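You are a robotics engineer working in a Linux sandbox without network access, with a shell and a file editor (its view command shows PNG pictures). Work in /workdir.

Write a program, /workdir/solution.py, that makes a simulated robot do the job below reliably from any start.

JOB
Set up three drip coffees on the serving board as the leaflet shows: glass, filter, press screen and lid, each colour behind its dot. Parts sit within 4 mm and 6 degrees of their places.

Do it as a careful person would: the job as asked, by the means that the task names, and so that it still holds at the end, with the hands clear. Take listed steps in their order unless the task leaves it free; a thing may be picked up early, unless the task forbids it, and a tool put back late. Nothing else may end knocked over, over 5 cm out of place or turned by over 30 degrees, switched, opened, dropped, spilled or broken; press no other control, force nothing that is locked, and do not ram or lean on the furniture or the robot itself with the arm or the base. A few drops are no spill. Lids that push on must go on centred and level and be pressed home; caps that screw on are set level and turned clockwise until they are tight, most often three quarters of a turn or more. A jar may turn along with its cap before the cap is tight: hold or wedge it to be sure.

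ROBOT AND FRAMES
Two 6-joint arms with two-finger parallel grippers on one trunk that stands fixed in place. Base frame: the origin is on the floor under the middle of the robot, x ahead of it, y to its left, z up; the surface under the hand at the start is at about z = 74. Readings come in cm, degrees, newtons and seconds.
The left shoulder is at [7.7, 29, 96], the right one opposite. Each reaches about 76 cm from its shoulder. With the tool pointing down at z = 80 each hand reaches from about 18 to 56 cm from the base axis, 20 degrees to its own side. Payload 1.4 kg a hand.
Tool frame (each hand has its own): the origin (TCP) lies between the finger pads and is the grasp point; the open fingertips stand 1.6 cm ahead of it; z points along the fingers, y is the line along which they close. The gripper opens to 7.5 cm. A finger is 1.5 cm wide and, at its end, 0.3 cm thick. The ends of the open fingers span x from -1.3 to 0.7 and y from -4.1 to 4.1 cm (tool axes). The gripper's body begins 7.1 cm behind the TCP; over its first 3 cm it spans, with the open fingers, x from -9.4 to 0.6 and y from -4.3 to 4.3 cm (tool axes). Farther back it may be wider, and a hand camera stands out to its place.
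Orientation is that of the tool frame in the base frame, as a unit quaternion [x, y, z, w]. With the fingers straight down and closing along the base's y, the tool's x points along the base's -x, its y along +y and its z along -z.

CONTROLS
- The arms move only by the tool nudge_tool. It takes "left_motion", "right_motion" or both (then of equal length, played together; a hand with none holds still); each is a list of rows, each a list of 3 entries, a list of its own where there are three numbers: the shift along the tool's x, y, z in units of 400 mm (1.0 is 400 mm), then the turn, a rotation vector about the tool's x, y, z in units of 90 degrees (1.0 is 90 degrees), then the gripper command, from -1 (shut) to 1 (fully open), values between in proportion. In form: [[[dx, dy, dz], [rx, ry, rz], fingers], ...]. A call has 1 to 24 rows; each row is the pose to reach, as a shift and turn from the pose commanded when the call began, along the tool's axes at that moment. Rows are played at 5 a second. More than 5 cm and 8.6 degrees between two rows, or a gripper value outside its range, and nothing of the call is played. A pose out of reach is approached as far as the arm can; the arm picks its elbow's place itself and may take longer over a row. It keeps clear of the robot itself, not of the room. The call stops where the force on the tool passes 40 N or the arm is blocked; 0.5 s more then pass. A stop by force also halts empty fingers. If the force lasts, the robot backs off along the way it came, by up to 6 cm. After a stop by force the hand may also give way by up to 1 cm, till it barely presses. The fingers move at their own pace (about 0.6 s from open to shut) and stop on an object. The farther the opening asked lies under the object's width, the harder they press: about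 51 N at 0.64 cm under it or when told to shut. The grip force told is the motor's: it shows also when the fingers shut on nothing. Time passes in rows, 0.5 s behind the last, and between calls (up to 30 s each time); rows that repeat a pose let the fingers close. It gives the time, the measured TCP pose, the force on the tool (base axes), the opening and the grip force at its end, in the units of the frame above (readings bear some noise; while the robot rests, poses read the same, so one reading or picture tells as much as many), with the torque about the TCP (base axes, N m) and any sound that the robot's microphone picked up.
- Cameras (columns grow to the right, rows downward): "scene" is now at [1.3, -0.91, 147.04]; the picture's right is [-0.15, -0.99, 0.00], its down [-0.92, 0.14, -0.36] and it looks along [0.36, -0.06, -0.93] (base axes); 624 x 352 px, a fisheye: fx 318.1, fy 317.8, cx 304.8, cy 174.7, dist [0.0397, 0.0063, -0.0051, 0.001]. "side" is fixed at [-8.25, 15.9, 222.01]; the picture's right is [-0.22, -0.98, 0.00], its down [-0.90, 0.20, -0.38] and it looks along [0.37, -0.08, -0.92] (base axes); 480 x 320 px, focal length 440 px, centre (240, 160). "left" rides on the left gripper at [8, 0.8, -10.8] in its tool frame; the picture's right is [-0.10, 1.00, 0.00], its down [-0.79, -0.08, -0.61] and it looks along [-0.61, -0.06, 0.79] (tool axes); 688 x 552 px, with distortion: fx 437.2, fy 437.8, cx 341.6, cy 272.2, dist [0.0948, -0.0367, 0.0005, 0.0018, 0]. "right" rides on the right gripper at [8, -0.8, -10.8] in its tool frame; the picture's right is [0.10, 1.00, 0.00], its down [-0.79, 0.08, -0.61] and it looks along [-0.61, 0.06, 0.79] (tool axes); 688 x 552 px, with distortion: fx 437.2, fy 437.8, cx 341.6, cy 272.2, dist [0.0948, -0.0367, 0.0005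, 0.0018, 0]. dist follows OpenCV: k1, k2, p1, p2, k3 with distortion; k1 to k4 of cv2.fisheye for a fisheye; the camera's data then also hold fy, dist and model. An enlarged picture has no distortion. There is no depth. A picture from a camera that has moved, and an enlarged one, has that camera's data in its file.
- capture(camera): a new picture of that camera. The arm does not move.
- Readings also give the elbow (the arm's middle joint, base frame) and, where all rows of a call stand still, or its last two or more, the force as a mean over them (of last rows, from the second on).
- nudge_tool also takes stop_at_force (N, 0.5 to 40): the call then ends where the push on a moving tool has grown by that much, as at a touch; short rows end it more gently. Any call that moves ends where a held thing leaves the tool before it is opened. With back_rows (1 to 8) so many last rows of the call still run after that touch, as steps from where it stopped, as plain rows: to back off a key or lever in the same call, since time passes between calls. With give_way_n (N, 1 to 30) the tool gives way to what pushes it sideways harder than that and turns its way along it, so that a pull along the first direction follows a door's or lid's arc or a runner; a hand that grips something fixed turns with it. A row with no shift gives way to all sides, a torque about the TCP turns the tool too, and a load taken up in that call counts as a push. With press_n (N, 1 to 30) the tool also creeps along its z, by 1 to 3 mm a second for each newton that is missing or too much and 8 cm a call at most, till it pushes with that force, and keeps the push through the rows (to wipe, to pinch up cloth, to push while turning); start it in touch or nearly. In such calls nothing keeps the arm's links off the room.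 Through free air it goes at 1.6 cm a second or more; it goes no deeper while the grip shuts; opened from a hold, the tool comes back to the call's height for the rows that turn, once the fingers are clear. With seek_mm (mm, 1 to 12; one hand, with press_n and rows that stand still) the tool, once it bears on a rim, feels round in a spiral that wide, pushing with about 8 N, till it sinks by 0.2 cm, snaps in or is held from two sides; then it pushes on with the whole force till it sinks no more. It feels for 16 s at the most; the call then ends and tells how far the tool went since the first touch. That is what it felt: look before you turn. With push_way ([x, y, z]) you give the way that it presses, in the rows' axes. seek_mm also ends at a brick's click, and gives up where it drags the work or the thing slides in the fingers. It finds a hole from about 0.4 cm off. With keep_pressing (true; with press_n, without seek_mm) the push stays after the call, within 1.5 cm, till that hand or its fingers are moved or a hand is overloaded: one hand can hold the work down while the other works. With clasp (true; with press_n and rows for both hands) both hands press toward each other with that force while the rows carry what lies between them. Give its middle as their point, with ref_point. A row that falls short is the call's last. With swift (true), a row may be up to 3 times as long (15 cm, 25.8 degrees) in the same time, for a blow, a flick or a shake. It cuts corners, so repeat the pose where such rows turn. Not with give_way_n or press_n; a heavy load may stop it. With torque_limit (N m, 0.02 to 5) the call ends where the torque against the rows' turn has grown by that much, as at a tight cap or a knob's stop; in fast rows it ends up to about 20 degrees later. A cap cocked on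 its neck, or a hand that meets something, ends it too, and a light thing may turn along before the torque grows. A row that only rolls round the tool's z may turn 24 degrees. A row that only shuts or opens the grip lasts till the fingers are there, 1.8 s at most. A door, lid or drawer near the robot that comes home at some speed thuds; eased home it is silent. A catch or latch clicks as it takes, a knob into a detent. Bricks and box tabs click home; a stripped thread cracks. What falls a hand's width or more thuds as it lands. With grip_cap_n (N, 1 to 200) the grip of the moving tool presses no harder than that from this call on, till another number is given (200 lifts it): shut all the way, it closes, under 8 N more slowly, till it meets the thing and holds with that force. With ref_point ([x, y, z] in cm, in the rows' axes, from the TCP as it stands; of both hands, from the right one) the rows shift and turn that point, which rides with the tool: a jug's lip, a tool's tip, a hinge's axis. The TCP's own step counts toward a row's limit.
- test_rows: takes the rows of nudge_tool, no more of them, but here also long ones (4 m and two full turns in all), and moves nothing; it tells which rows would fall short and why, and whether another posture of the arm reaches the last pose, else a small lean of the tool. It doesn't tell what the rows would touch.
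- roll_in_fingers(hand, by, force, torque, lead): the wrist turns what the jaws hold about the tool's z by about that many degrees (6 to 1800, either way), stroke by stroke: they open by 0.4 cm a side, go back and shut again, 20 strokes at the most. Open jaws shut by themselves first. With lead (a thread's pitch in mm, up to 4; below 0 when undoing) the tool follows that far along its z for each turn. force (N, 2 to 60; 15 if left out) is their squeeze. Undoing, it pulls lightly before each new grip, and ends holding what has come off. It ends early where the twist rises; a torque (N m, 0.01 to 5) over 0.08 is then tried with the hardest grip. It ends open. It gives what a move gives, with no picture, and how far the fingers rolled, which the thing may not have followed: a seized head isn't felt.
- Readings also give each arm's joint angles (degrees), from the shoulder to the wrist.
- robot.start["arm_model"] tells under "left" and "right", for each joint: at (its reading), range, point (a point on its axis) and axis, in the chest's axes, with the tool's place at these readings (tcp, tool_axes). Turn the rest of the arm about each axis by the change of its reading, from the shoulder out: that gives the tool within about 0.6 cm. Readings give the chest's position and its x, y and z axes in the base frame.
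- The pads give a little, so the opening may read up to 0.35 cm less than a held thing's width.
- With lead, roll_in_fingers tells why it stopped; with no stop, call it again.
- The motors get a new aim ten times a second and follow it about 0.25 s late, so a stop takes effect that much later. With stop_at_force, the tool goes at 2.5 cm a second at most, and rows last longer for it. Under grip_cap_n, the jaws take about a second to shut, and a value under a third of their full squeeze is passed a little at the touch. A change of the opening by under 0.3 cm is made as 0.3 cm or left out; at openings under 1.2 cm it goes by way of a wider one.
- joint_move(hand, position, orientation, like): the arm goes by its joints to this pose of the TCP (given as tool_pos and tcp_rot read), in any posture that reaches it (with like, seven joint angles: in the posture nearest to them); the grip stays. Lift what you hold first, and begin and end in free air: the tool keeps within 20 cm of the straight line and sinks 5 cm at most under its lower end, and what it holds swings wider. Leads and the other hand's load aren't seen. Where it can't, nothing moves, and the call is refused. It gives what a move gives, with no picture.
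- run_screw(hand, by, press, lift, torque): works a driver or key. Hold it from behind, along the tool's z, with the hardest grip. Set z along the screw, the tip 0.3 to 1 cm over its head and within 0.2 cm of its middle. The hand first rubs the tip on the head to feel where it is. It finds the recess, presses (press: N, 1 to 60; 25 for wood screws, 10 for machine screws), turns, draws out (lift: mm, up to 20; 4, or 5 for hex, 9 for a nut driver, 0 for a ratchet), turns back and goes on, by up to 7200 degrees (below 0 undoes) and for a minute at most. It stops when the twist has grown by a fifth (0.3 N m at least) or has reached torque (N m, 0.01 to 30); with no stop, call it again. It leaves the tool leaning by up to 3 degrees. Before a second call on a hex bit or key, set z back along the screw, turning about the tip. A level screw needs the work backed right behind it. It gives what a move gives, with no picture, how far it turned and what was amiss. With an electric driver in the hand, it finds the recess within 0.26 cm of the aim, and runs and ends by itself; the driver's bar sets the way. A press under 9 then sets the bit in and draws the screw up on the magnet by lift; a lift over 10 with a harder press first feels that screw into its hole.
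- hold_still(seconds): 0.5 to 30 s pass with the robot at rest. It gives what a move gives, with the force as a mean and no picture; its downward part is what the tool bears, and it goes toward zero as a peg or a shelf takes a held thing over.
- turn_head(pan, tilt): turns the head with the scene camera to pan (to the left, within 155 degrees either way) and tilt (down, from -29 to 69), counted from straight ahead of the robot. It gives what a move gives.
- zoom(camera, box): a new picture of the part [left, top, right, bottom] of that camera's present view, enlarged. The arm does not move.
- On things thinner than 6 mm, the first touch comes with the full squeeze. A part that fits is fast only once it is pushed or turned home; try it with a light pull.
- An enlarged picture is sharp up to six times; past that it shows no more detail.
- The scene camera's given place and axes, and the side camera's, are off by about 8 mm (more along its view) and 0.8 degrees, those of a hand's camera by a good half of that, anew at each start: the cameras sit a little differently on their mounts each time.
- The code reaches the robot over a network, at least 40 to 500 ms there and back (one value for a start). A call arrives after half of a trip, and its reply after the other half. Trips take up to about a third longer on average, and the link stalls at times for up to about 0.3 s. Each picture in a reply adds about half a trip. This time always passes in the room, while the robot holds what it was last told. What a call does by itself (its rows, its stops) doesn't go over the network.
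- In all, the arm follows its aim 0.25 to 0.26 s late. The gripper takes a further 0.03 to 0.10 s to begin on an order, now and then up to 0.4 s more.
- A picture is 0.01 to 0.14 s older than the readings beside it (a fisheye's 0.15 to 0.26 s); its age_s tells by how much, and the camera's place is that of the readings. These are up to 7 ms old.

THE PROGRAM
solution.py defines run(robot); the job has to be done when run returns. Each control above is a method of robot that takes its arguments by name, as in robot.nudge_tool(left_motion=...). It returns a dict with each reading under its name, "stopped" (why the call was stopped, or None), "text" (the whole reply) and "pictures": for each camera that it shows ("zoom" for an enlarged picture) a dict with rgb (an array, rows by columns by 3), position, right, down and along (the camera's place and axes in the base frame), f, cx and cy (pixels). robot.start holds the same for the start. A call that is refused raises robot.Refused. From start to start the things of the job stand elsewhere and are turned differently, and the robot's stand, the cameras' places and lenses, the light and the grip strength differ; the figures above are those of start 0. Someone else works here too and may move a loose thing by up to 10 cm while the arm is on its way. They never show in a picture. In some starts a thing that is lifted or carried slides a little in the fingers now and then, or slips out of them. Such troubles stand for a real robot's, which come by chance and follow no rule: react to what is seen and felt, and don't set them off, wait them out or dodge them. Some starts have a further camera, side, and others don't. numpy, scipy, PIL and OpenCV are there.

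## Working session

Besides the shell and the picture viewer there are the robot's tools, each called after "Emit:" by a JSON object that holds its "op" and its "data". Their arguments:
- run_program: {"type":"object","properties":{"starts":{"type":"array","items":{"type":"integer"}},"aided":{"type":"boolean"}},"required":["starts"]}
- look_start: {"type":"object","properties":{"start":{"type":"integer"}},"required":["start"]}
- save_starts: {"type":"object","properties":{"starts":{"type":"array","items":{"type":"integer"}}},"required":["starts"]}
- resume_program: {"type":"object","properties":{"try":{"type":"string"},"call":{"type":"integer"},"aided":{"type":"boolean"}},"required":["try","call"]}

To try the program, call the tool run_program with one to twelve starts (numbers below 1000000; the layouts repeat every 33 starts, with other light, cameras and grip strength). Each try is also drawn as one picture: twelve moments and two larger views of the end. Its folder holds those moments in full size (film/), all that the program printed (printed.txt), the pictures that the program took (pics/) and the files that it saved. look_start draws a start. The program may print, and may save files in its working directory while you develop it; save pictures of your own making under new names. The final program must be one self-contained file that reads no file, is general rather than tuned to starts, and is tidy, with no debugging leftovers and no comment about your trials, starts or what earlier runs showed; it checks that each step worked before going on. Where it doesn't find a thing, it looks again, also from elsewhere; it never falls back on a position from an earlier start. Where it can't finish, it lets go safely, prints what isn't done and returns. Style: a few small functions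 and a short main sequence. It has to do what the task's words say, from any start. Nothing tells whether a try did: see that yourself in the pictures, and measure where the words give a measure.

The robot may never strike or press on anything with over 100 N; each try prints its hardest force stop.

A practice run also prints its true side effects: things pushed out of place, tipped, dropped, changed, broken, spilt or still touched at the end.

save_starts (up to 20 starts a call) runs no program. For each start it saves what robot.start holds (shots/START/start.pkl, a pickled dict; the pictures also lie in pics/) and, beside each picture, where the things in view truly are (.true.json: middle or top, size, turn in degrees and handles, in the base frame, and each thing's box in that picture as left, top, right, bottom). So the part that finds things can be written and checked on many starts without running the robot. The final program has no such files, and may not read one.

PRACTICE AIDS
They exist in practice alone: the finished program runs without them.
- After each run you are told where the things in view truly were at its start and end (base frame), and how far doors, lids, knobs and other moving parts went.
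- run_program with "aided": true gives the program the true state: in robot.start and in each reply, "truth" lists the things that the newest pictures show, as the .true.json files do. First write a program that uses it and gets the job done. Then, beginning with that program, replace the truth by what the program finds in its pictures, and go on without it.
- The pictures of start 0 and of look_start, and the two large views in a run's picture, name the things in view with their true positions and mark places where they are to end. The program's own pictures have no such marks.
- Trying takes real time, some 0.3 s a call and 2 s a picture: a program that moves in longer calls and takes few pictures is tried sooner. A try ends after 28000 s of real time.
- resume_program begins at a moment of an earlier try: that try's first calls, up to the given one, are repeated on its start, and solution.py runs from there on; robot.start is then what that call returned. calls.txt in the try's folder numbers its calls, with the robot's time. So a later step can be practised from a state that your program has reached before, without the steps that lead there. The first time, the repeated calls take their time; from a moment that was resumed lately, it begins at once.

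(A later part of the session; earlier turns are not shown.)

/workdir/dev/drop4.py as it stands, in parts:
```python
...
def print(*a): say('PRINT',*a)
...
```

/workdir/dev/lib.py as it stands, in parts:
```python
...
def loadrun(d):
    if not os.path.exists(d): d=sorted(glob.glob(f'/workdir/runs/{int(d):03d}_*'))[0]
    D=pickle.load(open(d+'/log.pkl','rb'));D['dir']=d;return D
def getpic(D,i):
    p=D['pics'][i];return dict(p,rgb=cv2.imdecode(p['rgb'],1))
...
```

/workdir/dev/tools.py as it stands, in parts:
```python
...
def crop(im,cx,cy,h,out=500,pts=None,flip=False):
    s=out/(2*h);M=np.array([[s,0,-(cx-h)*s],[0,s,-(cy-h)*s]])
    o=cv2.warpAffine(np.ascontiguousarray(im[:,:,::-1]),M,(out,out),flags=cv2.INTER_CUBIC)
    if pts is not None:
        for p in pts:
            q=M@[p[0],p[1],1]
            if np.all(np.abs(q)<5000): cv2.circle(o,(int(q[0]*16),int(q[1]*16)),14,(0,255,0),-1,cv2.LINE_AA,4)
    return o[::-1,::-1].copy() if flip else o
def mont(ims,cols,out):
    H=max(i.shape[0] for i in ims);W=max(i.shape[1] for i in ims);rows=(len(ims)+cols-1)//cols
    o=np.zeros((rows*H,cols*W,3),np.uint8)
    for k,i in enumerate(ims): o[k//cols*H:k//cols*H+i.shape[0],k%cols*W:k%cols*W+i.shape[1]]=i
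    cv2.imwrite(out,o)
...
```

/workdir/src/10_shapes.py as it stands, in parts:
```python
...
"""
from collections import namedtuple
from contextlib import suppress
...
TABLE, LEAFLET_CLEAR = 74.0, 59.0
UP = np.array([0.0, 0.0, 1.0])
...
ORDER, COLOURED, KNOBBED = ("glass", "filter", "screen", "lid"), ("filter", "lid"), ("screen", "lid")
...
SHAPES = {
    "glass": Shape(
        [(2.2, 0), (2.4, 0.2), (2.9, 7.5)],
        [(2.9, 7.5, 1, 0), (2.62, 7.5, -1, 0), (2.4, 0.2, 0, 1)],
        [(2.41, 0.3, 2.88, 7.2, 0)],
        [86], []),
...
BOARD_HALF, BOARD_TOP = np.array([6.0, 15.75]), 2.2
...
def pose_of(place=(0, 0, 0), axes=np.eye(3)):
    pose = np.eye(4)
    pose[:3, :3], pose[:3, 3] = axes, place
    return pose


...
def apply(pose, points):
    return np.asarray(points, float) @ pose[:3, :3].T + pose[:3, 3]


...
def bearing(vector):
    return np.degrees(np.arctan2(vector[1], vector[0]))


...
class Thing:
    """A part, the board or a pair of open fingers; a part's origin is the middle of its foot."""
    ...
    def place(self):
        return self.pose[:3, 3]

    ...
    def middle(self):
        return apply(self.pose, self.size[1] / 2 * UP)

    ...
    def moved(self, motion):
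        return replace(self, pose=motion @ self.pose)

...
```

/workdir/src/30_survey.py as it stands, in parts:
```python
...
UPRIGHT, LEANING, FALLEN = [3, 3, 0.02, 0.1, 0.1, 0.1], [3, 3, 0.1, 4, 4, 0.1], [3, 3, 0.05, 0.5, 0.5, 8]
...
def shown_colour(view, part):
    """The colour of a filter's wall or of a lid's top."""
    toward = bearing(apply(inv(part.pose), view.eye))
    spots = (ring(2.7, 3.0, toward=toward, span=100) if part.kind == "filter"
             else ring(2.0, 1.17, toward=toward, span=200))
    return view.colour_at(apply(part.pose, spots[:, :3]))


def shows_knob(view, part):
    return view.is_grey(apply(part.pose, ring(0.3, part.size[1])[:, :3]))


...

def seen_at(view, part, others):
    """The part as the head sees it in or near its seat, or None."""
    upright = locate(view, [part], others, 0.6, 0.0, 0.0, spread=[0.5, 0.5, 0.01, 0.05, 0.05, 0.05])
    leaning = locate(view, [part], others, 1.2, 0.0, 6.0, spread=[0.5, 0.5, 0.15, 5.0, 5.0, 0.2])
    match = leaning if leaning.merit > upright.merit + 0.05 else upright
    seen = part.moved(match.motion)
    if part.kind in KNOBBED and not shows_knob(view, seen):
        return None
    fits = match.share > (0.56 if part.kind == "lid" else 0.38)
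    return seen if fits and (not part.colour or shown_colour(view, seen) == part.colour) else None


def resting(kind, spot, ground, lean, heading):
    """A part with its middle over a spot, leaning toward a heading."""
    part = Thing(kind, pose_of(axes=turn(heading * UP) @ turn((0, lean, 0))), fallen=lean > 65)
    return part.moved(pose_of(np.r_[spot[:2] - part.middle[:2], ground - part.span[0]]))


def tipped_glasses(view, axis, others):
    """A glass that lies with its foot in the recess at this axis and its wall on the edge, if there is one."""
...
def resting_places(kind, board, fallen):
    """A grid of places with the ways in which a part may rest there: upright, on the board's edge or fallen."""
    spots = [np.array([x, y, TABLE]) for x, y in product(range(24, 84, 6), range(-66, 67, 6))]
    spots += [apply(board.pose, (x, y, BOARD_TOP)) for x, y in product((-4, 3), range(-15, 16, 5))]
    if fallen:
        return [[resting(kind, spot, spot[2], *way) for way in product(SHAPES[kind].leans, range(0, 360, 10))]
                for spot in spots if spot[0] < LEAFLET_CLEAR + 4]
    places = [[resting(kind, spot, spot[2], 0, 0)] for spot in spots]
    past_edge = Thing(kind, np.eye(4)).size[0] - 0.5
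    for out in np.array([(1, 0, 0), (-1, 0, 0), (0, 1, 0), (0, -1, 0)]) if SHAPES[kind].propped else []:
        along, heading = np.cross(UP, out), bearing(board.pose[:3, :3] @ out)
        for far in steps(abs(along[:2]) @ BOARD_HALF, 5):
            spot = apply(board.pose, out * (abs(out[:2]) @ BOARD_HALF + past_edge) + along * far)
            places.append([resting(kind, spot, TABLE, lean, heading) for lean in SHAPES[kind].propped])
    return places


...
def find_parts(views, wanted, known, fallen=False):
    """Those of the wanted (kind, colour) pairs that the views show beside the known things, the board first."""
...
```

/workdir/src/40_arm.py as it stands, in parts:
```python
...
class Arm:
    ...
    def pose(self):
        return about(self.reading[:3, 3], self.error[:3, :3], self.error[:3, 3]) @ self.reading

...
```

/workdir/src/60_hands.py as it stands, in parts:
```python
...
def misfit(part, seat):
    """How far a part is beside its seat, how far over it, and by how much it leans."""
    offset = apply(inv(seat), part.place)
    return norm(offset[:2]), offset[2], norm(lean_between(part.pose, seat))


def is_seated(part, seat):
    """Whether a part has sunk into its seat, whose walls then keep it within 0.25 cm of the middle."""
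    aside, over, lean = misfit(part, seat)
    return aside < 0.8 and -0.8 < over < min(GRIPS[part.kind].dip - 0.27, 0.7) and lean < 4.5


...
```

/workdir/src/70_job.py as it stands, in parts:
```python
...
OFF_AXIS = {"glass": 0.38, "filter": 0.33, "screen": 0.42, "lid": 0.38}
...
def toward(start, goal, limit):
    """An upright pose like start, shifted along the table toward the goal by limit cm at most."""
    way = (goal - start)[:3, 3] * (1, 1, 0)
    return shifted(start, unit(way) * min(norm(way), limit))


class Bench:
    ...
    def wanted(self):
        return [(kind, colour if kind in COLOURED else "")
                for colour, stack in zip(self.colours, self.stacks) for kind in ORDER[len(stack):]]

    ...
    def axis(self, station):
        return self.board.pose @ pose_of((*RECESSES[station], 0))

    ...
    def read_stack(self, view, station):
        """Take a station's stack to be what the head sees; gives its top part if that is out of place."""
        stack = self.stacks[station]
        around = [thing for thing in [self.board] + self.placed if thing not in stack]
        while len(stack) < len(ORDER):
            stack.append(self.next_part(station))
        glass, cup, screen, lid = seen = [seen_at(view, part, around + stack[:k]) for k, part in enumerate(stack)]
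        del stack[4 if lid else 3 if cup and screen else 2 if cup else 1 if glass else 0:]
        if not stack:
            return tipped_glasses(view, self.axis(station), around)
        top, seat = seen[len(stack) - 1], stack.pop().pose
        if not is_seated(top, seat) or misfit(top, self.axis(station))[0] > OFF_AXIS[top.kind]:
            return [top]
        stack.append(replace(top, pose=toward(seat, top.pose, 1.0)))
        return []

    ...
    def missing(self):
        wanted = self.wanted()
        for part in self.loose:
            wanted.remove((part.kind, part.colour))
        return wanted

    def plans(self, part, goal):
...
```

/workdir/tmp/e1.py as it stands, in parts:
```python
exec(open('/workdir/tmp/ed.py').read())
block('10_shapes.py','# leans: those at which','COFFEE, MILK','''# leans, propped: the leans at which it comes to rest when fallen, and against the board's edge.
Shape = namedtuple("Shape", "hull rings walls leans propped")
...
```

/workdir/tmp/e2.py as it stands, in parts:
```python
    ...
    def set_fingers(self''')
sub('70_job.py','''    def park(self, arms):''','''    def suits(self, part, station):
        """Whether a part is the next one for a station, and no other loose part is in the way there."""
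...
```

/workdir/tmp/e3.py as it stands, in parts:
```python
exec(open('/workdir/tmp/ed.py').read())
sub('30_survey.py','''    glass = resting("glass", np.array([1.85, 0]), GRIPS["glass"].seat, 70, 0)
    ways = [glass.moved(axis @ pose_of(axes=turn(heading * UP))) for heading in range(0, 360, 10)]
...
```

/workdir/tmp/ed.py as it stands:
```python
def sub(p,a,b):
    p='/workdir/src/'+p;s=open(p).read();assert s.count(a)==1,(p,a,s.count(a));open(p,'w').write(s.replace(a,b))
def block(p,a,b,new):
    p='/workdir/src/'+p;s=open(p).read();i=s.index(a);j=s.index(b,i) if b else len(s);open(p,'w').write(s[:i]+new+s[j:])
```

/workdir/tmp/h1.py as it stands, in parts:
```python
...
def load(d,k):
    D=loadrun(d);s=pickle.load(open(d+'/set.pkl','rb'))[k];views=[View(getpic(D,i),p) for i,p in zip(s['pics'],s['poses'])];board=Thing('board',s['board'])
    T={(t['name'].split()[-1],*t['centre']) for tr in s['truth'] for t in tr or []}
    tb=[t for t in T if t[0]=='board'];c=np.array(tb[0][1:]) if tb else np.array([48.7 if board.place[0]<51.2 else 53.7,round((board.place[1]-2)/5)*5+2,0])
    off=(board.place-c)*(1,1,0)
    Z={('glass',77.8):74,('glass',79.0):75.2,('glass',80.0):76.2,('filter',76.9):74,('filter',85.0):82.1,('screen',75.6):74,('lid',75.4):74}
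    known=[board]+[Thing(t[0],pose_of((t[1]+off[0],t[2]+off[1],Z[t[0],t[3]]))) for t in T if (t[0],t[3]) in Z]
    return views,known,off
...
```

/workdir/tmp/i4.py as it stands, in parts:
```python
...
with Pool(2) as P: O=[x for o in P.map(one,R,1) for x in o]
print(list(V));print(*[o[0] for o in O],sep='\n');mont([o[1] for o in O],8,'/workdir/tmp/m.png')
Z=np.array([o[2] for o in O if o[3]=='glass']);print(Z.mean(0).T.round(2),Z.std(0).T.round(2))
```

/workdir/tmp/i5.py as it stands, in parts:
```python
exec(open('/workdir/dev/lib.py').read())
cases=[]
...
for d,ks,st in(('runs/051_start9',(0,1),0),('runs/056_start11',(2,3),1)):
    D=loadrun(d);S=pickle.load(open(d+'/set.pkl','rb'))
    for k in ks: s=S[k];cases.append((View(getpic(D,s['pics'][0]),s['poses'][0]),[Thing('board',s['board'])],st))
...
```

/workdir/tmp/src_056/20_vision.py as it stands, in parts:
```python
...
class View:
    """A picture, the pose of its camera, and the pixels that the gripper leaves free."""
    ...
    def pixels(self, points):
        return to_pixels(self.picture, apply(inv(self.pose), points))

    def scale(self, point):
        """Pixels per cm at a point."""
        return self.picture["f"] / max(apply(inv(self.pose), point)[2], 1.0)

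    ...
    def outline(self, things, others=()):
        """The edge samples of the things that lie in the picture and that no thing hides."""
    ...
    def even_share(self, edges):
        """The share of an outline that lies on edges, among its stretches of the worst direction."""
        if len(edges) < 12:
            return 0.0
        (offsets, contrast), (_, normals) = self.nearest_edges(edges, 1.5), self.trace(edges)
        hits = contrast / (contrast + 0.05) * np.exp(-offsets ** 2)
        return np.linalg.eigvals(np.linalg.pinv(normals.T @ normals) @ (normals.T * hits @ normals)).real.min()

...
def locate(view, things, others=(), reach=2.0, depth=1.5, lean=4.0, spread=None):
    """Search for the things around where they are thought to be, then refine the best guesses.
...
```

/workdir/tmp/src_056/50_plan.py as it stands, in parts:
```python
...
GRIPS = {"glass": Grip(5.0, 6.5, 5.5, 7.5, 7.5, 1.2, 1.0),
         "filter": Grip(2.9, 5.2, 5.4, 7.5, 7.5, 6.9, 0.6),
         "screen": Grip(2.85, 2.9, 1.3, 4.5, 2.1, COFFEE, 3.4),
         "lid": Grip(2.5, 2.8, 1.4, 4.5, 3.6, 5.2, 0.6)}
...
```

Emit:
{"op": "run_program", "data": {"starts": [0,2,4,6,8,10,11,13,14,16,17,18], "aided": true}}

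```text
start 0: the program ran to its end; ended at 761 s after 253 calls; force stops 0; side effects: none; picture: runs/060_start0/film.png
truly, at the start (base frame, cm): coffee glass middle [36.7, 24.5, 77.8], turned -119.0 degrees; coffee filter middle [35.4, 45.9, 76.9], turned -73.0 degrees; press screen middle [36.7, -19.1, 75.6], turned -100.0 degrees; filter lid middle [35.6, -41.8, 75.4], turned -109.0 degrees; coffee glass middle [51.3, 23.3, 77.8], turned -103.0 degrees; coffee filter middle [48.8, 34.5, 76.9], turned 29.0 degrees; press screen middle [52.2, -19.3, 75.6], turned -115.0 degrees; filter lid middle [47.3, -28.7, 75.4], turned -28.0 degrees; coffee glass middle [38.0, 35.3, 77.8], turned -88.0 degrees; coffee filter middle [62.2, 49.6, 76.9], turned -113.0 degrees; press screen middle [37.4, -29.6, 75.6], turned -26.0 degrees; filter lid middle [47.8, -46.4, 75.4], turned -99.0 degrees; serving board middle [48.7, 2.0, 75.1], turned -90.0 degrees
truly, at the end (base frame, cm): coffee glass middle [49.7, 12.6, 79.0], turned 117.0 degrees; coffee filter middle [35.4, 45.9, 76.9], turned -73.0 degrees; press screen middle [36.7, -19.1, 75.6], turned -100.0 degrees; filter lid middle [35.6, -41.8, 75.4], turned -109.0 degrees; coffee glass middle [49.9, 2.0, 79.0], turned -127.0 degrees; coffee filter middle [48.8, 34.5, 76.9], turned 29.0 degrees; press screen middle [52.2, -19.3, 75.6], turned -115.0 degrees; filter lid middle [47.3, -28.7, 75.4], turned -28.0 degrees; coffee glass middle [49.8, -8.7, 79.0], turned -138.0 degrees; coffee filter middle [49.9, 1.9, 85.0], turned -161.0 degrees; press screen middle [37.4, -29.6, 75.6], turned -26.0 degrees; filter lid middle [47.8, -46.4, 75.4], turned -99.0 degrees
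GAVE UP ['glass', 'glass', 'glass', 'filter', 'filter']
calls 253 pics 95 cpu 490

start 2: the program ran to its end; ended at 925 s after 280 calls; force stops 0; side effects: none; picture: runs/060_start2/film.png
truly, at the start (base frame, cm): coffee glass middle [44.0, 24.8, 77.8], turned -98.0 degrees; coffee filter middle [44.9, 45.7, 76.9], turned -93.0 degrees; press screen middle [35.6, -18.2, 75.6], turned -126.0 degrees; filter lid middle [43.7, -39.1, 75.4], turned -70.0 degrees; coffee glass middle [60.6, 22.6, 77.8], turned -115.0 degrees; coffee filter middle [55.4, 36.1, 76.9], turned -91.0 degrees; press screen middle [65.7, -18.1, 75.6], turned -116.0 degrees; filter lid middle [44.8, -22.6, 75.4], turned -102.0 degrees; coffee glass middle [33.7, 33.1, 77.8], turned -74.0 degrees; coffee filter middle [66.6, 42.1, 76.9], turned -102.0 degrees; press screen middle [32.1, -29.9, 75.6], turned -77.0 degrees; filter lid middle [67.3, -36.2, 75.4], turned -100.0 degrees
truly, at the end (base frame, cm): coffee glass middle [49.6, -8.5, 79.0], turned -131.0 degrees; coffee filter middle [49.6, 12.5, 85.0], turned -138.0 degrees; press screen middle [35.6, -18.2, 75.6], turned -126.0 degrees; filter lid middle [43.7, -39.1, 75.4], turned -70.0 degrees; coffee glass middle [49.5, 2.1, 79.0], turned -152.0 degrees; coffee filter middle [49.5, 2.0, 85.0], turned -131.0 degrees; press screen middle [65.7, -18.1, 75.6], turned -116.0 degrees; filter lid middle [44.8, -22.6, 75.4], turned -102.0 degrees; coffee glass middle [49.7, 12.5, 79.0], turned -100.0 degrees; coffee filter middle [67.1, 4.8, 77.3], turned -16.0 degrees; press screen middle [32.1, -29.9, 75.6], turned -77.0 degrees; filter lid middle [67.3, -36.2, 75.4], turned -100.0 degrees
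GAVE UP ['glass', 'glass', 'glass', 'filter']
calls 280 pics 102 cpu 395

start 4: the program ran to its end; ended at 819 s after 294 calls; force stops 0; side effects: none; picture: runs/060_start4/film.png
truly, at the start (base frame, cm): coffee glass middle [31.4, 21.2, 77.8], turned -108.0 degrees; coffee filter middle [45.6, 45.0, 76.9], turned -98.0 degrees; press screen middle [32.8, -20.9, 75.6], turned -94.0 degrees; filter lid middle [45.3, -28.3, 75.4], turned -69.0 degrees; coffee glass middle [47.8, 22.9, 77.8], turned -73.0 degrees; coffee filter middle [53.6, 33.9, 76.9], turned -98.0 degrees; press screen middle [61.1, -16.8, 75.6], turned 112.0 degrees; filter lid middle [67.8, -28.5, 75.4], turned -80.0 degrees; coffee glass middle [38.8, 32.0, 77.8], turned -72.0 degrees; coffee filter middle [65.7, 44.8, 76.9], turned -80.0 degrees; press screen middle [36.9, -29.9, 75.6], turned -72.0 degrees; filter lid middle [45.1, -38.3, 75.4], turned -86.0 degrees; serving board middle [48.7, 2.0, 75.1], turned -90.0 degrees
truly, at the end (base frame, cm): coffee glass middle [49.7, 12.5, 79.0], turned -2.0 degrees; coffee filter middle [45.6, 45.0, 76.9], turned -98.0 degrees; press screen middle [32.8, -20.9, 75.6], turned -94.0 degrees; filter lid middle [45.3, -28.3, 75.4], turned -69.0 degrees; coffee glass middle [49.7, 2.0, 79.0], turned -96.0 degrees; coffee filter middle [45.6, 34.1, 76.9], turned -97.0 degrees; press screen middle [61.1, -16.8, 75.6], turned 112.0 degrees; filter lid middle [67.8, -28.5, 75.4], turned -80.0 degrees; coffee glass middle [49.7, -8.6, 79.0], turned -116.0 degrees; coffee filter middle [49.6, 2.0, 85.0], turned -149.0 degrees; press screen middle [36.9, -29.9, 75.6], turned -72.0 degrees; filter lid middle [45.1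, -38.3, 75.4], turned -86.0 degrees
GAVE UP ['glass', 'glass', 'glass', 'filter', 'filter']
calls 294 pics 98 cpu 498

start 6: the program ran to its end; ended at 727 s after 296 calls; force stops 0; side effects: none; picture: runs/060_start6/film.png
truly, at the start (base frame, cm): coffee glass middle [36.2, 12.2, 77.8], turned -109.0 degrees; coffee filter middle [39.4, 35.6, 76.9], turned -99.0 degrees; press screen middle [36.6, -11.5, 75.6], turned -119.0 degrees; filter lid middle [34.5, -46.2, 75.4], turned -122.0 degrees; coffee glass middle [50.4, 18.5, 77.8], turned 142.0 degrees; coffee filter middle [58.6, 30.3, 76.9], turned -22.0 degrees; press screen middle [62.2, -29.3, 75.6], turned -75.0 degrees; filter lid middle [45.3, -37.8, 75.4], turned -100.0 degrees; coffee glass middle [34.0, 22.1, 77.8], turned -56.0 degrees; coffee filter middle [53.4, 44.5, 76.9], turned -121.0 degrees; press screen middle [44.4, -23.8, 75.6], turned -126.0 degrees; filter lid middle [53.7, -48.8, 75.4], turned -127.0 degrees; serving board middle [48.7, -3.0, 75.1], turned -90.0 degrees
truly, at the end (base frame, cm): coffee glass middle [49.7, -13.5, 79.0], turned -84.0 degrees; coffee filter middle [49.7, 7.4, 85.0], turned -136.0 degrees; press screen middle [36.6, -11.5, 75.6], turned -119.0 degrees; filter lid middle [34.5, -46.2, 75.4], turned -122.0 degrees; coffee glass middle [49.8, 7.5, 79.0], turned 129.0 degrees; coffee filter middle [49.6, -3.1, 85.0], turned -60.0 degrees; press screen middle [62.2, -29.3, 75.6], turned -75.0 degrees; filter lid middle [45.3, -37.8, 75.4], turned -100.0 degrees; coffee glass middle [49.8, -3.0, 79.0], turned -62.0 degrees; coffee filter middle [49.7, -13.6, 85.0], turned 126.0 degrees; press screen middle [44.4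, -23.8, 75.6], turned -126.0 degrees; filter lid middle [53.7, -48.8, 75.4], turned -127.0 degrees
recovered 6
calls 296 pics 102 cpu 237

start 8: the program ran to its end; ended at 1026 s after 405 calls; force stops 0; side effects: none; picture: runs/060_start8/film.png
truly, at the start (base frame, cm): coffee glass middle [32.9, 16.0, 77.8], turned -114.0 degrees; coffee filter middle [42.5, 37.8, 76.9], turned -53.0 degrees; press screen middle [37.3, -20.7, 75.6], turned -67.0 degrees; filter lid middle [46.6, -37.7, 75.4], turned -91.0 degrees; coffee glass middle [53.8, 23.9, 77.8], turned -63.0 degrees; coffee filter middle [54.5, 34.3, 76.9], turned 179.0 degrees; press screen middle [53.8, -20.7, 75.6], turned 53.0 degrees; filter lid middle [55.3, -30.1, 75.4], turned -89.0 degrees; coffee glass middle [39.7, 25.8, 77.8], turned -111.0 degrees; coffee filter middle [70.7, 37.7, 76.9], turned -28.0 degrees; press screen middle [40.5, -28.8, 75.6], turned -57.0 degrees; filter lid middle [52.4, -46.1, 75.4], turned -119.0 degrees; serving board middle [48.7, 2.0, 75.1], turned -90.0 degrees
truly, at the end (base frame, cm): coffee glass middle [49.8, 1.9, 79.0], turned 162.0 degrees; coffee filter middle [49.6, 12.4, 85.0], turned -88.0 degrees; press screen middle [37.3, -20.7, 75.6], turned -67.0 degrees; filter lid middle [46.6, -37.7, 75.4], turned -91.0 degrees; coffee glass middle [49.7, 12.4, 79.0], turned -78.0 degrees; coffee filter middle [49.7, 2.0, 85.0], turned 150.0 degrees; press screen middle [53.8, -20.7, 75.6], turned 53.0 degrees; filter lid middle [55.3, -30.1, 75.4], turned -89.0 degrees; coffee glass middle [49.5, -8.5, 79.0], turned -145.0 degrees; coffee filter middle [49.7, -8.6, 85.0], turned -74.0 degrees; press screen middle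 [40.5, -28.8, 75.6], turned -57.0 degrees; filter lid middle [52.4, -46.1, 75.4], turned -119.0 degrees
recovered 6
calls 405 pics 134 cpu 411

start 10: the program ran to its end; ended at 1313 s after 425 calls; force stops 0; side effects: none; picture: runs/060_start10/film.png
truly, at the start (base frame, cm): coffee glass middle [41.9, 14.6, 77.8], turned 135.0 degrees; coffee filter middle [33.1, 29.1, 76.9], turned -94.0 degrees; press screen middle [37.0, -23.6, 75.6], turned -81.0 degrees; filter lid middle [45.1, -47.6, 75.4], turned -71.0 degrees; coffee glass middle [57.5, 12.8, 77.8], turned -170.0 degrees; coffee filter middle [55.1, 23.9, 76.9], turned -180.0 degrees; press screen middle [49.4, -28.5, 75.6], turned 125.0 degrees; filter lid middle [62.1, -41.6, 75.4], turned -126.0 degrees; coffee glass middle [45.7, 24.6, 77.8], turned -86.0 degrees; coffee filter middle [67.7, 30.9, 76.9], turned -83.0 degrees; press screen middle [32.3, -36.4, 75.6], turned 160.0 degrees; filter lid middle [63.3, -53.8, 75.4], turned -110.0 degrees; serving board middle [48.7, -8.0, 75.1], turned -90.0 degrees
truly, at the end (base frame, cm): coffee glass middle [49.7, 2.6, 79.0], turned 117.0 degrees; coffee filter middle [49.6, 2.6, 85.0], turned -111.0 degrees; press screen middle [37.0, -23.6, 75.6], turned -81.0 degrees; filter lid middle [45.1, -47.6, 75.4], turned -71.0 degrees; coffee glass middle [49.8, -18.4, 79.0], turned 149.0 degrees; coffee filter middle [63.6, 0.9, 76.9], turned -12.0 degrees; press screen middle [49.4, -28.5, 75.6], turned 125.0 degrees; filter lid middle [62.1, -41.6, 75.4], turned -126.0 degrees; coffee glass middle [49.8, -7.9, 79.0], turned -83.0 degrees; coffee filter middle [49.8, -18.5, 85.0], turned -134.0 degrees; press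 screen middle [32.3, -36.4, 75.6], turned 160.0 degrees; filter lid middle [63.3, -53.8, 75.4], turned -110.0 degrees
GAVE UP ['glass', 'glass', 'glass', 'filter', 'filter']
calls 425 pics 142 cpu 545

start 11: the program ran to its end; ended at 1142 s after 388 calls; force stops 0; side effects: none; picture: runs/060_start11/film.png
truly, at the start (base frame, cm): coffee glass middle [46.4, 24.0, 77.8], turned -102.0 degrees; coffee filter middle [34.0, 46.2, 76.9], turned -66.0 degrees; press screen middle [32.8, -11.8, 75.6], turned -76.0 degrees; filter lid middle [42.3, -42.5, 75.4], turned 0.0 degrees; coffee glass middle [59.8, 21.3, 77.8], turned -76.0 degrees; coffee filter middle [59.2, 33.0, 76.9], turned -59.0 degrees; press screen middle [46.3, -21.8, 75.6], turned 67.0 degrees; filter lid middle [55.1, -23.7, 75.4], turned 108.0 degrees; coffee glass middle [45.2, 32.7, 77.8], turned -84.0 degrees; coffee filter middle [52.1, 47.1, 76.9], turned -62.0 degrees; press screen middle [42.0, -31.7, 75.6], turned -54.0 degrees; filter lid middle [53.8, -39.6, 75.4], turned -97.0 degrees; serving board middle [48.7, 2.0, 75.1], turned -90.0 degrees; leaflet middle [73.3, -9.2, 87.3], turned -94.0 degrees
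truly, at the end (base frame, cm): coffee glass middle [49.9, -8.6, 79.0], turned -148.0 degrees; coffee filter middle [49.8, 12.6, 85.0], turned -117.0 degrees; press screen middle [32.8, -11.8, 75.6], turned -76.0 degrees; filter lid middle [42.3, -42.5, 75.4], turned 0.0 degrees; coffee glass middle [49.7, 1.9, 79.0], turned -122.0 degrees; coffee filter middle [49.7, 1.9, 85.0], turned -94.0 degrees; press screen middle [46.3, -21.8, 75.6], turned 67.0 degrees; filter lid middle [55.1, -23.7, 75.4], turned 108.0 degrees; coffee glass middle [49.8, 12.5, 79.0], turned 44.0 degrees; coffee filter middle [45.1, -3.1, 80.6], turned -110.0 degrees; press screen middle [42.0, -31.7, 75.6], turned -54.0 degrees; filter lid middle [53.8, -39.6, 75.4], turned -97.0 degrees
GAVE UP ['glass', 'glass', 'glass', 'filter']
calls 388 pics 132 cpu 538

start 13: the program ran to its end; ended at 714 s after 293 calls; force stops 0; side effects: none; picture: runs/060_start13/film.png
truly, at the start (base frame, cm): coffee glass middle [42.5, 15.2, 77.8], turned -106.0 degrees; coffee filter middle [35.5, 38.6, 76.9], turned 21.0 degrees; press screen middle [43.7, -31.7, 75.6], turned -83.0 degrees; filter lid middle [32.7, -43.3, 75.4], turned -95.0 degrees; coffee glass middle [55.4, 13.8, 77.8], turned -73.0 degrees; coffee filter middle [65.5, 23.9, 76.9], turned -70.0 degrees; press screen middle [59.6, -24.4, 75.6], turned 176.0 degrees; filter lid middle [49.1, -40.8, 75.4], turned -65.0 degrees; coffee glass middle [39.7, 23.5, 77.8], turned -94.0 degrees; coffee filter middle [61.9, 35.5, 76.9], turned -74.0 degrees; press screen middle [50.9, -31.2, 75.6], turned -110.0 degrees; filter lid middle [66.8, -46.3, 75.4], turned -90.0 degrees
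truly, at the end (base frame, cm): coffee glass middle [49.8, -18.7, 79.0], turned -6.0 degrees; coffee filter middle [49.5, 2.4, 85.0], turned -27.0 degrees; press screen middle [43.7, -31.7, 75.6], turned -83.0 degrees; filter lid middle [32.7, -43.3, 75.4], turned -95.0 degrees; coffee glass middle [49.6, 2.5, 79.0], turned -87.0 degrees; coffee filter middle [49.7, -8.0, 85.0], turned 5.0 degrees; press screen middle [59.6, -24.4, 75.6], turned 176.0 degrees; filter lid middle [49.1, -40.8, 75.4], turned -65.0 degrees; coffee glass middle [49.6, -7.9, 79.0], turned -126.0 degrees; coffee filter middle [49.7, -18.6, 85.0], turned -153.0 degrees; press screen middle [50.9, -31.2, 75.6], turned -110.0 degrees; filter lid middle [66.8, -46.3, 75.4], turned -90.0 degrees
recovered 6
calls 293 pics 99 cpu 247

start 14: the program ran to its end; ended at 996 s after 370 calls; force stops 0; side effects: none; picture: runs/060_start14/film.png
truly, at the start (base frame, cm): coffee glass middle [31.0, 12.1, 77.8], turned -6.0 degrees; coffee filter middle [36.7, 35.7, 76.9], turned -51.0 degrees; press screen middle [41.2, -31.4, 75.6], turned -90.0 degrees; filter lid middle [45.5, -40.0, 75.4], turned -108.0 degrees; coffee glass middle [56.8, 14.7, 77.8], turned -68.0 degrees; coffee filter middle [52.1, 26.1, 76.9], turned -100.0 degrees; press screen middle [58.7, -28.6, 75.6], turned -72.0 degrees; filter lid middle [67.8, -32.8, 75.4], turned -86.0 degrees; coffee glass middle [38.7, 21.5, 77.8], turned -58.0 degrees; coffee filter middle [65.6, 31.4, 76.9], turned -94.0 degrees; press screen middle [48.7, -29.7, 75.6], turned -83.0 degrees; filter lid middle [48.7, -54.9, 75.4], turned -56.0 degrees; serving board middle [48.7, -8.0, 75.1], turned -90.0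 degrees
truly, at the end (base frame, cm): 
GAVE UP ['glass', 'glass', 'glass', 'filter', 'filter']
calls 370 pics 120 cpu 460

start 16: the program ran to its end; ended at 617 s after 281 calls; force stops 0; side effects: none; picture: runs/060_start16/film.png
truly, at the start (base frame, cm): coffee glass middle [39.2, 15.0, 77.8], turned -74.0 degrees; coffee filter middle [33.7, 28.0, 76.9], turned -107.0 degrees; press screen middle [46.0, -31.9, 75.6], turned -72.0 degrees; filter lid middle [42.3, -50.1, 75.4], turned -89.0 degrees; coffee glass middle [54.4, 14.4, 77.8], turned -116.0 degrees; coffee filter middle [66.4, 18.8, 76.9], turned -64.0 degrees; press screen middle [61.0, -18.6, 75.6], turned -56.0 degrees; filter lid middle [51.3, -40.1, 75.4], turned -107.0 degrees; coffee glass middle [45.4, 24.7, 77.8], turned -65.0 degrees; coffee filter middle [66.8, 35.8, 76.9], turned 46.0 degrees; press screen middle [34.4, -31.2, 75.6], turned -69.0 degrees; filter lid middle [53.7, -55.1, 75.4], turned -111.0 degrees; serving board middle [48.7, -8.0, 75.1], turned -90.0 degrees
truly, at the end (base frame, cm): coffee glass middle [49.6, -7.9, 79.0], turned -9.0 degrees; coffee filter middle [49.7, 2.6, 85.0], turned -135.0 degrees; press screen middle [46.0, -31.9, 75.6], turned -72.0 degrees; filter lid middle [42.3, -50.1, 75.4], turned -89.0 degrees; coffee glass middle [49.6, -18.5, 79.0], turned -146.0 degrees; coffee filter middle [49.6, -8.1, 85.0], turned -94.0 degrees; press screen middle [61.0, -18.6, 75.6], turned -56.0 degrees; filter lid middle [51.3, -40.1, 75.4], turned -107.0 degrees; coffee glass middle [49.8, 2.6, 79.0], turned -43.0 degrees; coffee filter middle [49.7, -18.5, 85.0], turned 17.0 degrees; press screen middle [34.4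, -31.2, 75.6], turned -69.0 degrees; filter lid middle [53.7, -55.1, 75.4], turned -111.0 degrees
recovered 6
calls 281 pics 96 cpu 197

start 17: the program ran to its end; ended at 1462 s after 471 calls; force stops 0; side effects: none; picture: runs/060_start17/film.png
truly, at the start (base frame, cm): coffee glass middle [39.7, 16.0, 77.8], turned -29.0 degrees; coffee filter middle [39.2, 43.3, 76.9], turned -89.0 degrees; press screen middle [36.7, -3.1, 75.6], turned -94.0 degrees; filter lid middle [46.7, -29.0, 75.4], turned -108.0 degrees; coffee glass middle [49.5, 28.5, 77.8], turned -87.0 degrees; coffee filter middle [70.6, 37.4, 76.9], turned -111.0 degrees; press screen middle [49.2, -14.3, 75.6], turned -68.0 degrees; filter lid middle [64.9, -27.1, 75.4], turned -72.0 degrees; coffee glass middle [50.7, 38.2, 77.8], turned -94.0 degrees; coffee filter middle [68.9, 53.2, 76.9], turned -120.0 degrees; press screen middle [58.4, -16.3, 75.6], turned -62.0 degrees; filter lid middle [67.8, -37.3, 75.4], turned -63.0 degrees
truly, at the end (base frame, cm): coffee glass middle [54.8, 17.5, 79.0], turned -122.0 degrees; coffee filter middle [39.2, 43.3, 76.9], turned -89.0 degrees; press screen middle [36.9, -3.1, 75.6], turned -94.0 degrees; filter lid middle [46.7, -29.0, 75.4], turned -108.0 degrees; coffee glass middle [54.7, 6.8, 79.0], turned -73.0 degrees; coffee filter middle [47.7, 17.7, 79.8], turned 49.0 degrees; press screen middle [49.2, -14.3, 75.6], turned -68.0 degrees; filter lid middle [64.9, -27.1, 75.4], turned -72.0 degrees; coffee glass middle [54.8, -3.7, 79.0], turned -120.0 degrees; coffee filter middle [54.6, -3.7, 85.0], turned 155.0 degrees; press screen middle [58.4, -16.3, 75.6], turned -62.0 degrees; filter lid middle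 [67.8, -37.3, 75.4], turned -63.0 degrees
GAVE UP ['glass', 'glass', 'glass', 'filter', 'filter', 'filter']
calls 471 pics 157 cpu 631

start 18: the program ran to its end; ended at 657 s after 302 calls; force stops 0; side effects: none; picture: runs/060_start18/film.png
truly, at the start (base frame, cm): coffee glass middle [45.1, 19.2, 77.8], turned -123.0 degrees; coffee filter middle [50.4, 33.3, 76.9], turned -103.0 degrees; press screen middle [38.4, -14.2, 75.6], turned -76.0 degrees; filter lid middle [47.1, -46.4, 75.4], turned -58.0 degrees; coffee glass middle [59.0, 19.7, 77.8], turned 170.0 degrees; coffee filter middle [63.8, 30.7, 76.9], turned -85.0 degrees; press screen middle [58.5, -25.7, 75.6], turned 112.0 degrees; filter lid middle [55.8, -35.3, 75.4], turned -91.0 degrees; coffee glass middle [40.4, 31.5, 77.8], turned 163.0 degrees; coffee filter middle [52.4, 44.9, 76.9], turned -62.0 degrees; press screen middle [48.7, -33.2, 75.6], turned -93.0 degrees; filter lid middle [69.5, -40.1, 75.4], turned -73.0 degrees
truly, at the end (base frame, cm): coffee glass middle [54.7, 7.5, 79.0], turned -132.0 degrees; coffee filter middle [54.7, 7.6, 85.0], turned -133.0 degrees; press screen middle [38.4, -14.2, 75.6], turned -76.0 degrees; filter lid middle [47.1, -46.4, 75.4], turned -58.0 degrees; coffee glass middle [54.7, -3.2, 79.0], turned 123.0 degrees; coffee filter middle [54.7, -3.0, 85.0], turned 89.0 degrees; press screen middle [58.5, -25.7, 75.6], turned 112.0 degrees; filter lid middle [55.8, -35.3, 75.4], turned -91.0 degrees; coffee glass middle [54.8, -13.6, 79.0], turned 88.0 degrees; coffee filter middle [54.7, -13.6, 85.0], turned -156.0 degrees; press screen middle [48.7, -33.2, 75.6], turned -93.0 degrees; filter lid middle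 [69.5, -40.1, 75.4], turned -73.0 degrees
recovered 6
calls 302 pics 100 cpu 244
```

```bash
cd /workdir; python3 tmp/g4.py 060 0 2 4 10 11 14 17 | grep -vE "^  T\(glass[^f]*\) S" | cut -c1-330
```

```text
===== runs/060_start0
S tl DROPg4/16 S tl DROPg7/14 
  T S tl DROPg8/10 
  T S tl DROPf4/27 S tl DROPf20/24 S-1<f52,1@102> !no glass. S-1<f52,1@102> !no glass. S-1<f52,1@102> !no glass. S-1<f52,1@103> !no glass. S-1<f52,2@103> !no glass.
===== runs/060_start2
S tl DROPg5/19 S tl DROPg13/17 
  T S tl DROPf19/26 
  T(filter,67.1,4.8,77.3) S<f67,8@103> tl ok tl ok !no filter. S-1 !no filter. S<f67,8@103> !no filter. S<f67,8@103> !no filter. S-1 !no filter. S-1 !no filter. S-1 !no filter.
===== runs/060_start4
S tr DROPg6/16 S tr DROPg8/12 
  T S tl DROPg5/8 
  T S tl ok S tl DROPf14/26 S tl DROPf13/18 S-1<f50,2@102> !no glass. S-1<f50,2@103> !no glass. S-1<f50,3@103> !no glass. S-1<f50,2@103> !no glass. S-1<f50,2@103> !no glass.
===== runs/060_start10
S tr DROPg9/16 
  T S tl DROPg5/8 
  T S tl DROPg4/10 S tl ok S tl DROPf8/15 S<f51,9@29> tl ok tl DROPf6/11 
  T(filter,51.5,3.7,85.6) S<f49,-18@0><f55,4@103> tl ok tr ok !no filter. 
  T S-1 !no filter. S-1 !no filter. S-1 !no filter. S<f63,1@103> !no filter. S-1 !no filter. S-1 !no filter.
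===== runs/060_start11
S tl DROPg8/20 
  T S tl DROPg5/8 
  T S tl DROPg3/10 S tl ok S tl DROPf21/24 
  T(filter,45.1,-3.1,80.6) S-1 tl ok tl ok !no filter. S-1 !no filter. S-1 !no filter. S-1 !no filter. S<f68,-30@103> trF !filter lost. S-1 !no filter. S-1 !no filter.
===== runs/060_start14
S tr DROPg7/16 S tr DROPg4/12 S tr DROPg5/10 
  T S tl ok S tl DROPf11/26 
  T(filter,61.4,23.6,77.3) S<f59,21@103> tl ok tl ok tlF sd103 
  T(filter,32.5,-7.0,77.3) S<f30,-9@103> tlF sd33 
  T S tr DROPf14/18 S-1 !no filter. S<f35,-10@103> trF !filter lost. S-1 !no filter. S<f35,-10@103> trF !filter lost.
===== runs/060_start17
S tr !glass lost. S tl DROPg14/15 
  T S tl DROPg7/18 
  T S tl ok S tl DROPf3/21 S tl DROPf11/18 S tl DROPf9/13 
  T(filter,47.7,17.7,79.8) S<f46,18@103> tl sd0 S<f46,18@103> tr ok tlF !filter lost. S<f46,18@103> tlF !filter lost. S<f46,18@103> tlF !filter lost. S<f46,18@103> tlF !filter lost. S<f46,18@103> tlF !filter lost. S<f46,18@103> tlF !filter lost. S<f46,18@103> tlF !filter lost.
```

```bash
cd /workdir; cat > tmp/i6.py <<'EOF'
exec(open('/workdir/dev/lib.py').read())
ims=[]
for a in sys.argv[2:]:
    st,k,x,y,z=a.split(',');d=f'runs/{sys.argv[1]}_start{st}';D=loadrun(d);S=pickle.load(open(d+'/set.pkl','rb'));s=S[int(k)];c=np.array([x,y,z],float)
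    views=[View(getpic(D,i),p) for i,p in zip(s['pics'],s['poses'])];v=min(views,key=lambda v:abs(v.pixels(c)/v.free.shape[::-1]-0.5).max())
    im=crop(v.picture['rgb'],*v.pixels(c),17*v.scale(c),400,np.zeros((0,2)),False);cv2.putText(im,a,(2,14),0,0.5,(0,0,255),1);ims.append(im)
mont(ims,4,'/workdir/tmp/m.png')
EOF
python3 tmp/i6.py 060 0,-1,50,2,82 4,-1,50,2,82 10,-7,51,3,82 10,-1,62,1,77 11,-1,46,-2,80 14,-1,50,-8,80 17,-1,48,17,80 2,-1,66,5,77
```

```text
(no output)
```

View /workdir/tmp/m.png

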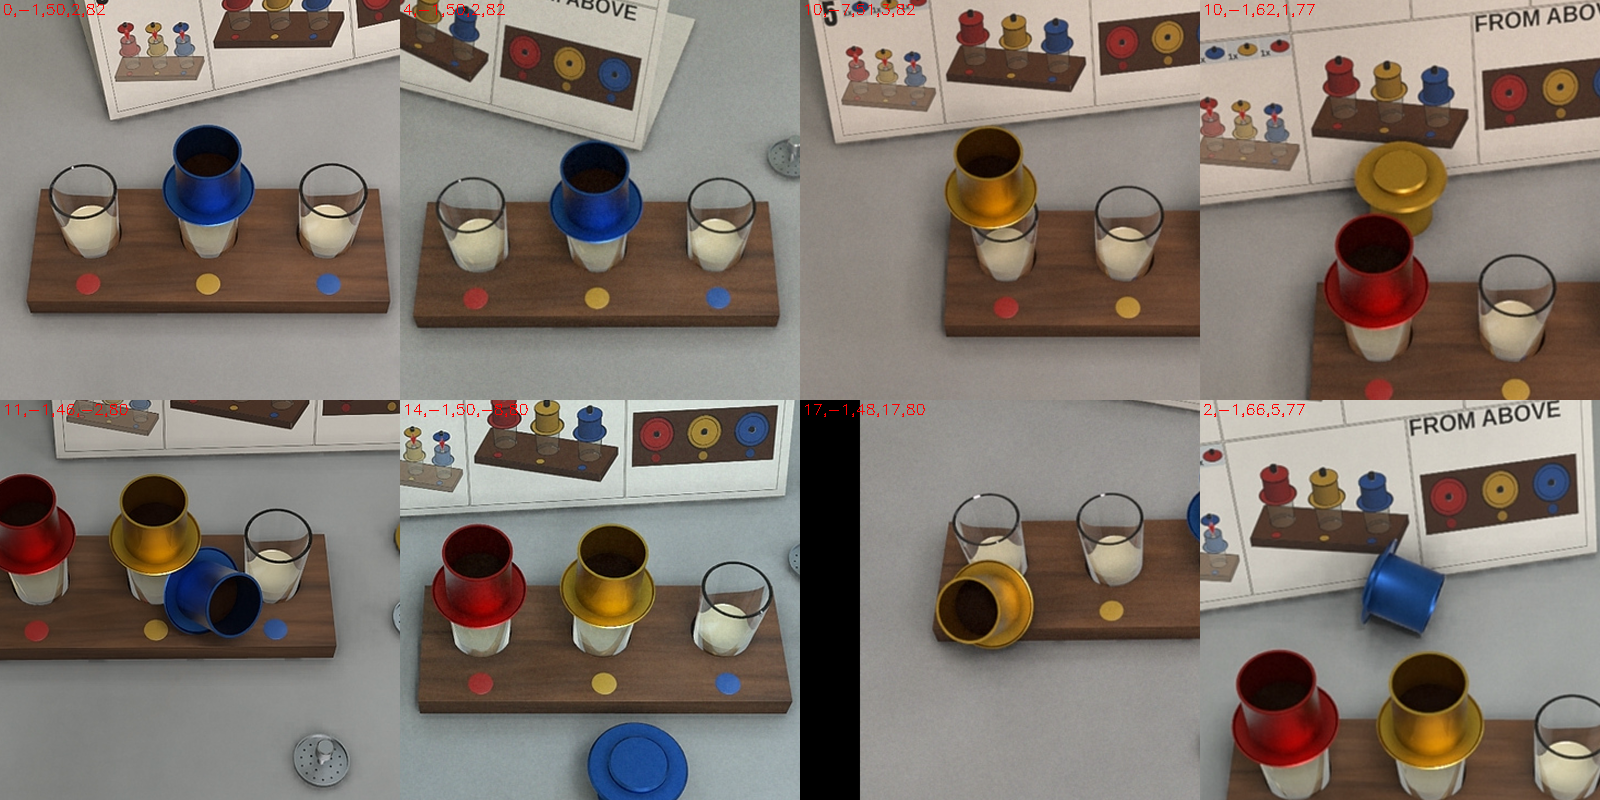

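```bash
cd /workdir; cp -r src tmp/src_060; cat > tmp/e4.py <<'EOF'
exec(open('/workdir/tmp/ed.py').read())
block('30_survey.py','def seen_at(','def resting(','''def seen_at(view, part, others):
    """The part, of whatever colour, as the head sees it in its seat, askew in it or perched on its rim, or None."""
    upright = locate(view, [part], others, 0.6, 0.0, 0.0, spread=[0.5, 0.5, 0.01, 0.05, 0.05, 0.05])
    leaning = locate(view, [part], others, 1.2, 0.0, 6.0, spread=[0.5, 0.5, 0.15, 5.0, 5.0, 0.2])
    match = leaning if leaning.merit > upright.merit + 0.05 else upright
    seen = part.moved(match.motion)
    if part.colour:
        raised = part.moved(pose_of(GRIPS[part.kind].dip * UP))
        perched = locate(view, [raised], others, 2.8, 0.0, 0.0, spread=UPRIGHT)
        if perched.share > max(match.share + 0.1, 0.5):
            match, seen = perched, raised.moved(perched.motion)
        seen.colour = shown_colour(view, seen)
    if part.kind in KNOBBED and not shows_knob(view, seen):
        return None
    fits = match.share > (0.56 if part.kind == "lid" else 0.38)
    return seen if fits and bool(seen.colour) == bool(part.colour) else None


''')
block('30_survey.py','''    """A grid of places with the ways''','''    places = [[resting(kind, spot, spot[2], 0, 0)]''','''    """A grid of places with the ways in which a part may rest there.

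    It stands upright or against the board's edge; after a fall it lies, or leans on something on the board.
    """
    on_board = [apply(board.pose, (x, y, BOARD_TOP)) for x, y in product((-4, 3), range(-15, 16, 5))]
    spots = [np.array([x, y, TABLE]) for x, y in product(range(24, 84, 6), range(-66, 67, 6))] + on_board
    if fallen:
        places = [(spot, SHAPES[kind].leans, 10) for spot in spots if spot[0] < LEAFLET_CLEAR + 4]
        places += [(spot, SHAPES[kind].propped, 20) for spot in on_board if SHAPES[kind].propped]
        return [[resting(kind, spot, spot[2], *way) for way in product(leans, range(0, 360, step))]
                for spot, leans, step in places]
''')
sub('70_job.py','''        top, seat = seen[len(stack) - 1], stack.pop().pose
        if not is_seated(top, seat) or misfit(top, self.axis(station))[0] > OFF_AXIS[top.kind]:
            return [top]
        stack.append(replace(top, pose=toward(seat, top.pose, 1.0)))
''','''        top, due = seen[len(stack) - 1], stack.pop()
        off_axis = misfit(top, self.axis(station))[0] > OFF_AXIS[top.kind]
        if top.colour != due.colour or off_axis or not is_seated(top, due.pose):
            return [top]
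        stack.append(replace(top, pose=toward(due.pose, top.pose, 1.0)))
''')
sub('70_job.py','''        wanted = self.wanted()
        for part in self.loose:
            wanted.remove((part.kind, part.colour))
        return wanted
''','''        return list((Counter(self.wanted()) - Counter((part.kind, part.colour) for part in self.loose)).elements())
''')
sub('10_shapes.py','from collections import namedtuple','from collections import Counter, namedtuple')
EOF
python3 tmp/e4.py; cat > tmp/i7.py <<'EOF'
exec(open('/workdir/dev/lib.py').read())
from multiprocessing import Pool
class FakeBench(Bench):
    def __init__(s,board): s.board=board;s.colours=['red','yellow','blue'];s.stacks=[[],[],[]];s.loose=[];s.misses=1
def one(a):
    st,k=a.split(',');d=f'runs/{sys.argv[1]}_start{st}';D=loadrun(d);S=pickle.load(open(d+'/set.pkl','rb'));s=S[int(k)]
    views=[View(getpic(D,i),p) for i,p in zip(s['pics'],s['poses'])];b=FakeBench(Thing('board',s['board']))
    b.loose=[p for st in range(3) for p in b.read_stack(views[0],st)]
    b.loose+=find_parts(views,b.missing(),b.things);b.loose+=find_parts(views,b.missing(),b.things,True)
    odd=[p for p in b.loose if p.lean>5 or p.place[2]>74.5];ims=[]
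    for p in odd:
        v=views[0];O=[t for t in b.things if t is not p]
        im=crop(v.picture['rgb'],*v.pixels(p.middle),8*v.scale(p.middle),260,v.pixels(v.outline([p],O)[:,:3])[::3],False);cv2.putText(im,a+' %.2f'%v.even_share(v.outline([p],O)),(2,14),0,0.5,(0,0,255),1);ims.append(im)
    return f"{a} {[len(x) for x in b.stacks]} missing {b.missing()} "+' '.join(f"<{p.colour} {p.kind} {p.middle.round(1)} l{p.lean:.0f} h{bearing(p.pose[:3,2]):.0f}>" for p in odd),ims
with Pool(2) as P: O=P.map(one,sys.argv[2:],1)
print(*[o[0] for o in O],sep='\n');mont([i for o in O for i in o[1]],6,'/workdir/tmp/m.png')
EOF
time python3 tmp/i7.py 060 0,-1 0,-2 4,-1 4,-3 10,-8 11,-1 11,-4 11,-7 17,-1 17,-5 17,-8
```

```text
0,-1 [1, 1, 1] missing [] <blue filter [50.6  1.3 85. ] l0 h41>
0,-2 [1, 1, 1] missing [] <blue filter [50.5  1.1 85. ] l0 h15>
4,-1 [1, 1, 1] missing [] <blue filter [49.   2.3 85. ] l0 h-3>
4,-3 [1, 1, 1] missing [] <blue filter [48.9  2.5 85. ] l0 h-7>
10,-8 [1, 1, 1] missing [] <yellow filter [51.2 10.8 77.8] l29 h89>
11,-1 [2, 2, 1] missing [('filter', 'blue')] 
11,-4 [2, 2, 1] missing [('filter', 'blue')] 
11,-7 [1, 1, 1] missing [('filter', 'blue')] 
17,-1 [1, 1, 2] missing [] <yellow filter [48.9 18.2 79.6] l103 h3>
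17,-5 [1, 1, 2] missing [] <yellow filter [49.  19.  79.5] l103 h20>
17,-8 [1, 1, 1] missing [] <yellow filter [48.7 18.8 79.5] l103 h8>
real	2m6.024s
user	3m58.804s
sys	0m0.437s
```

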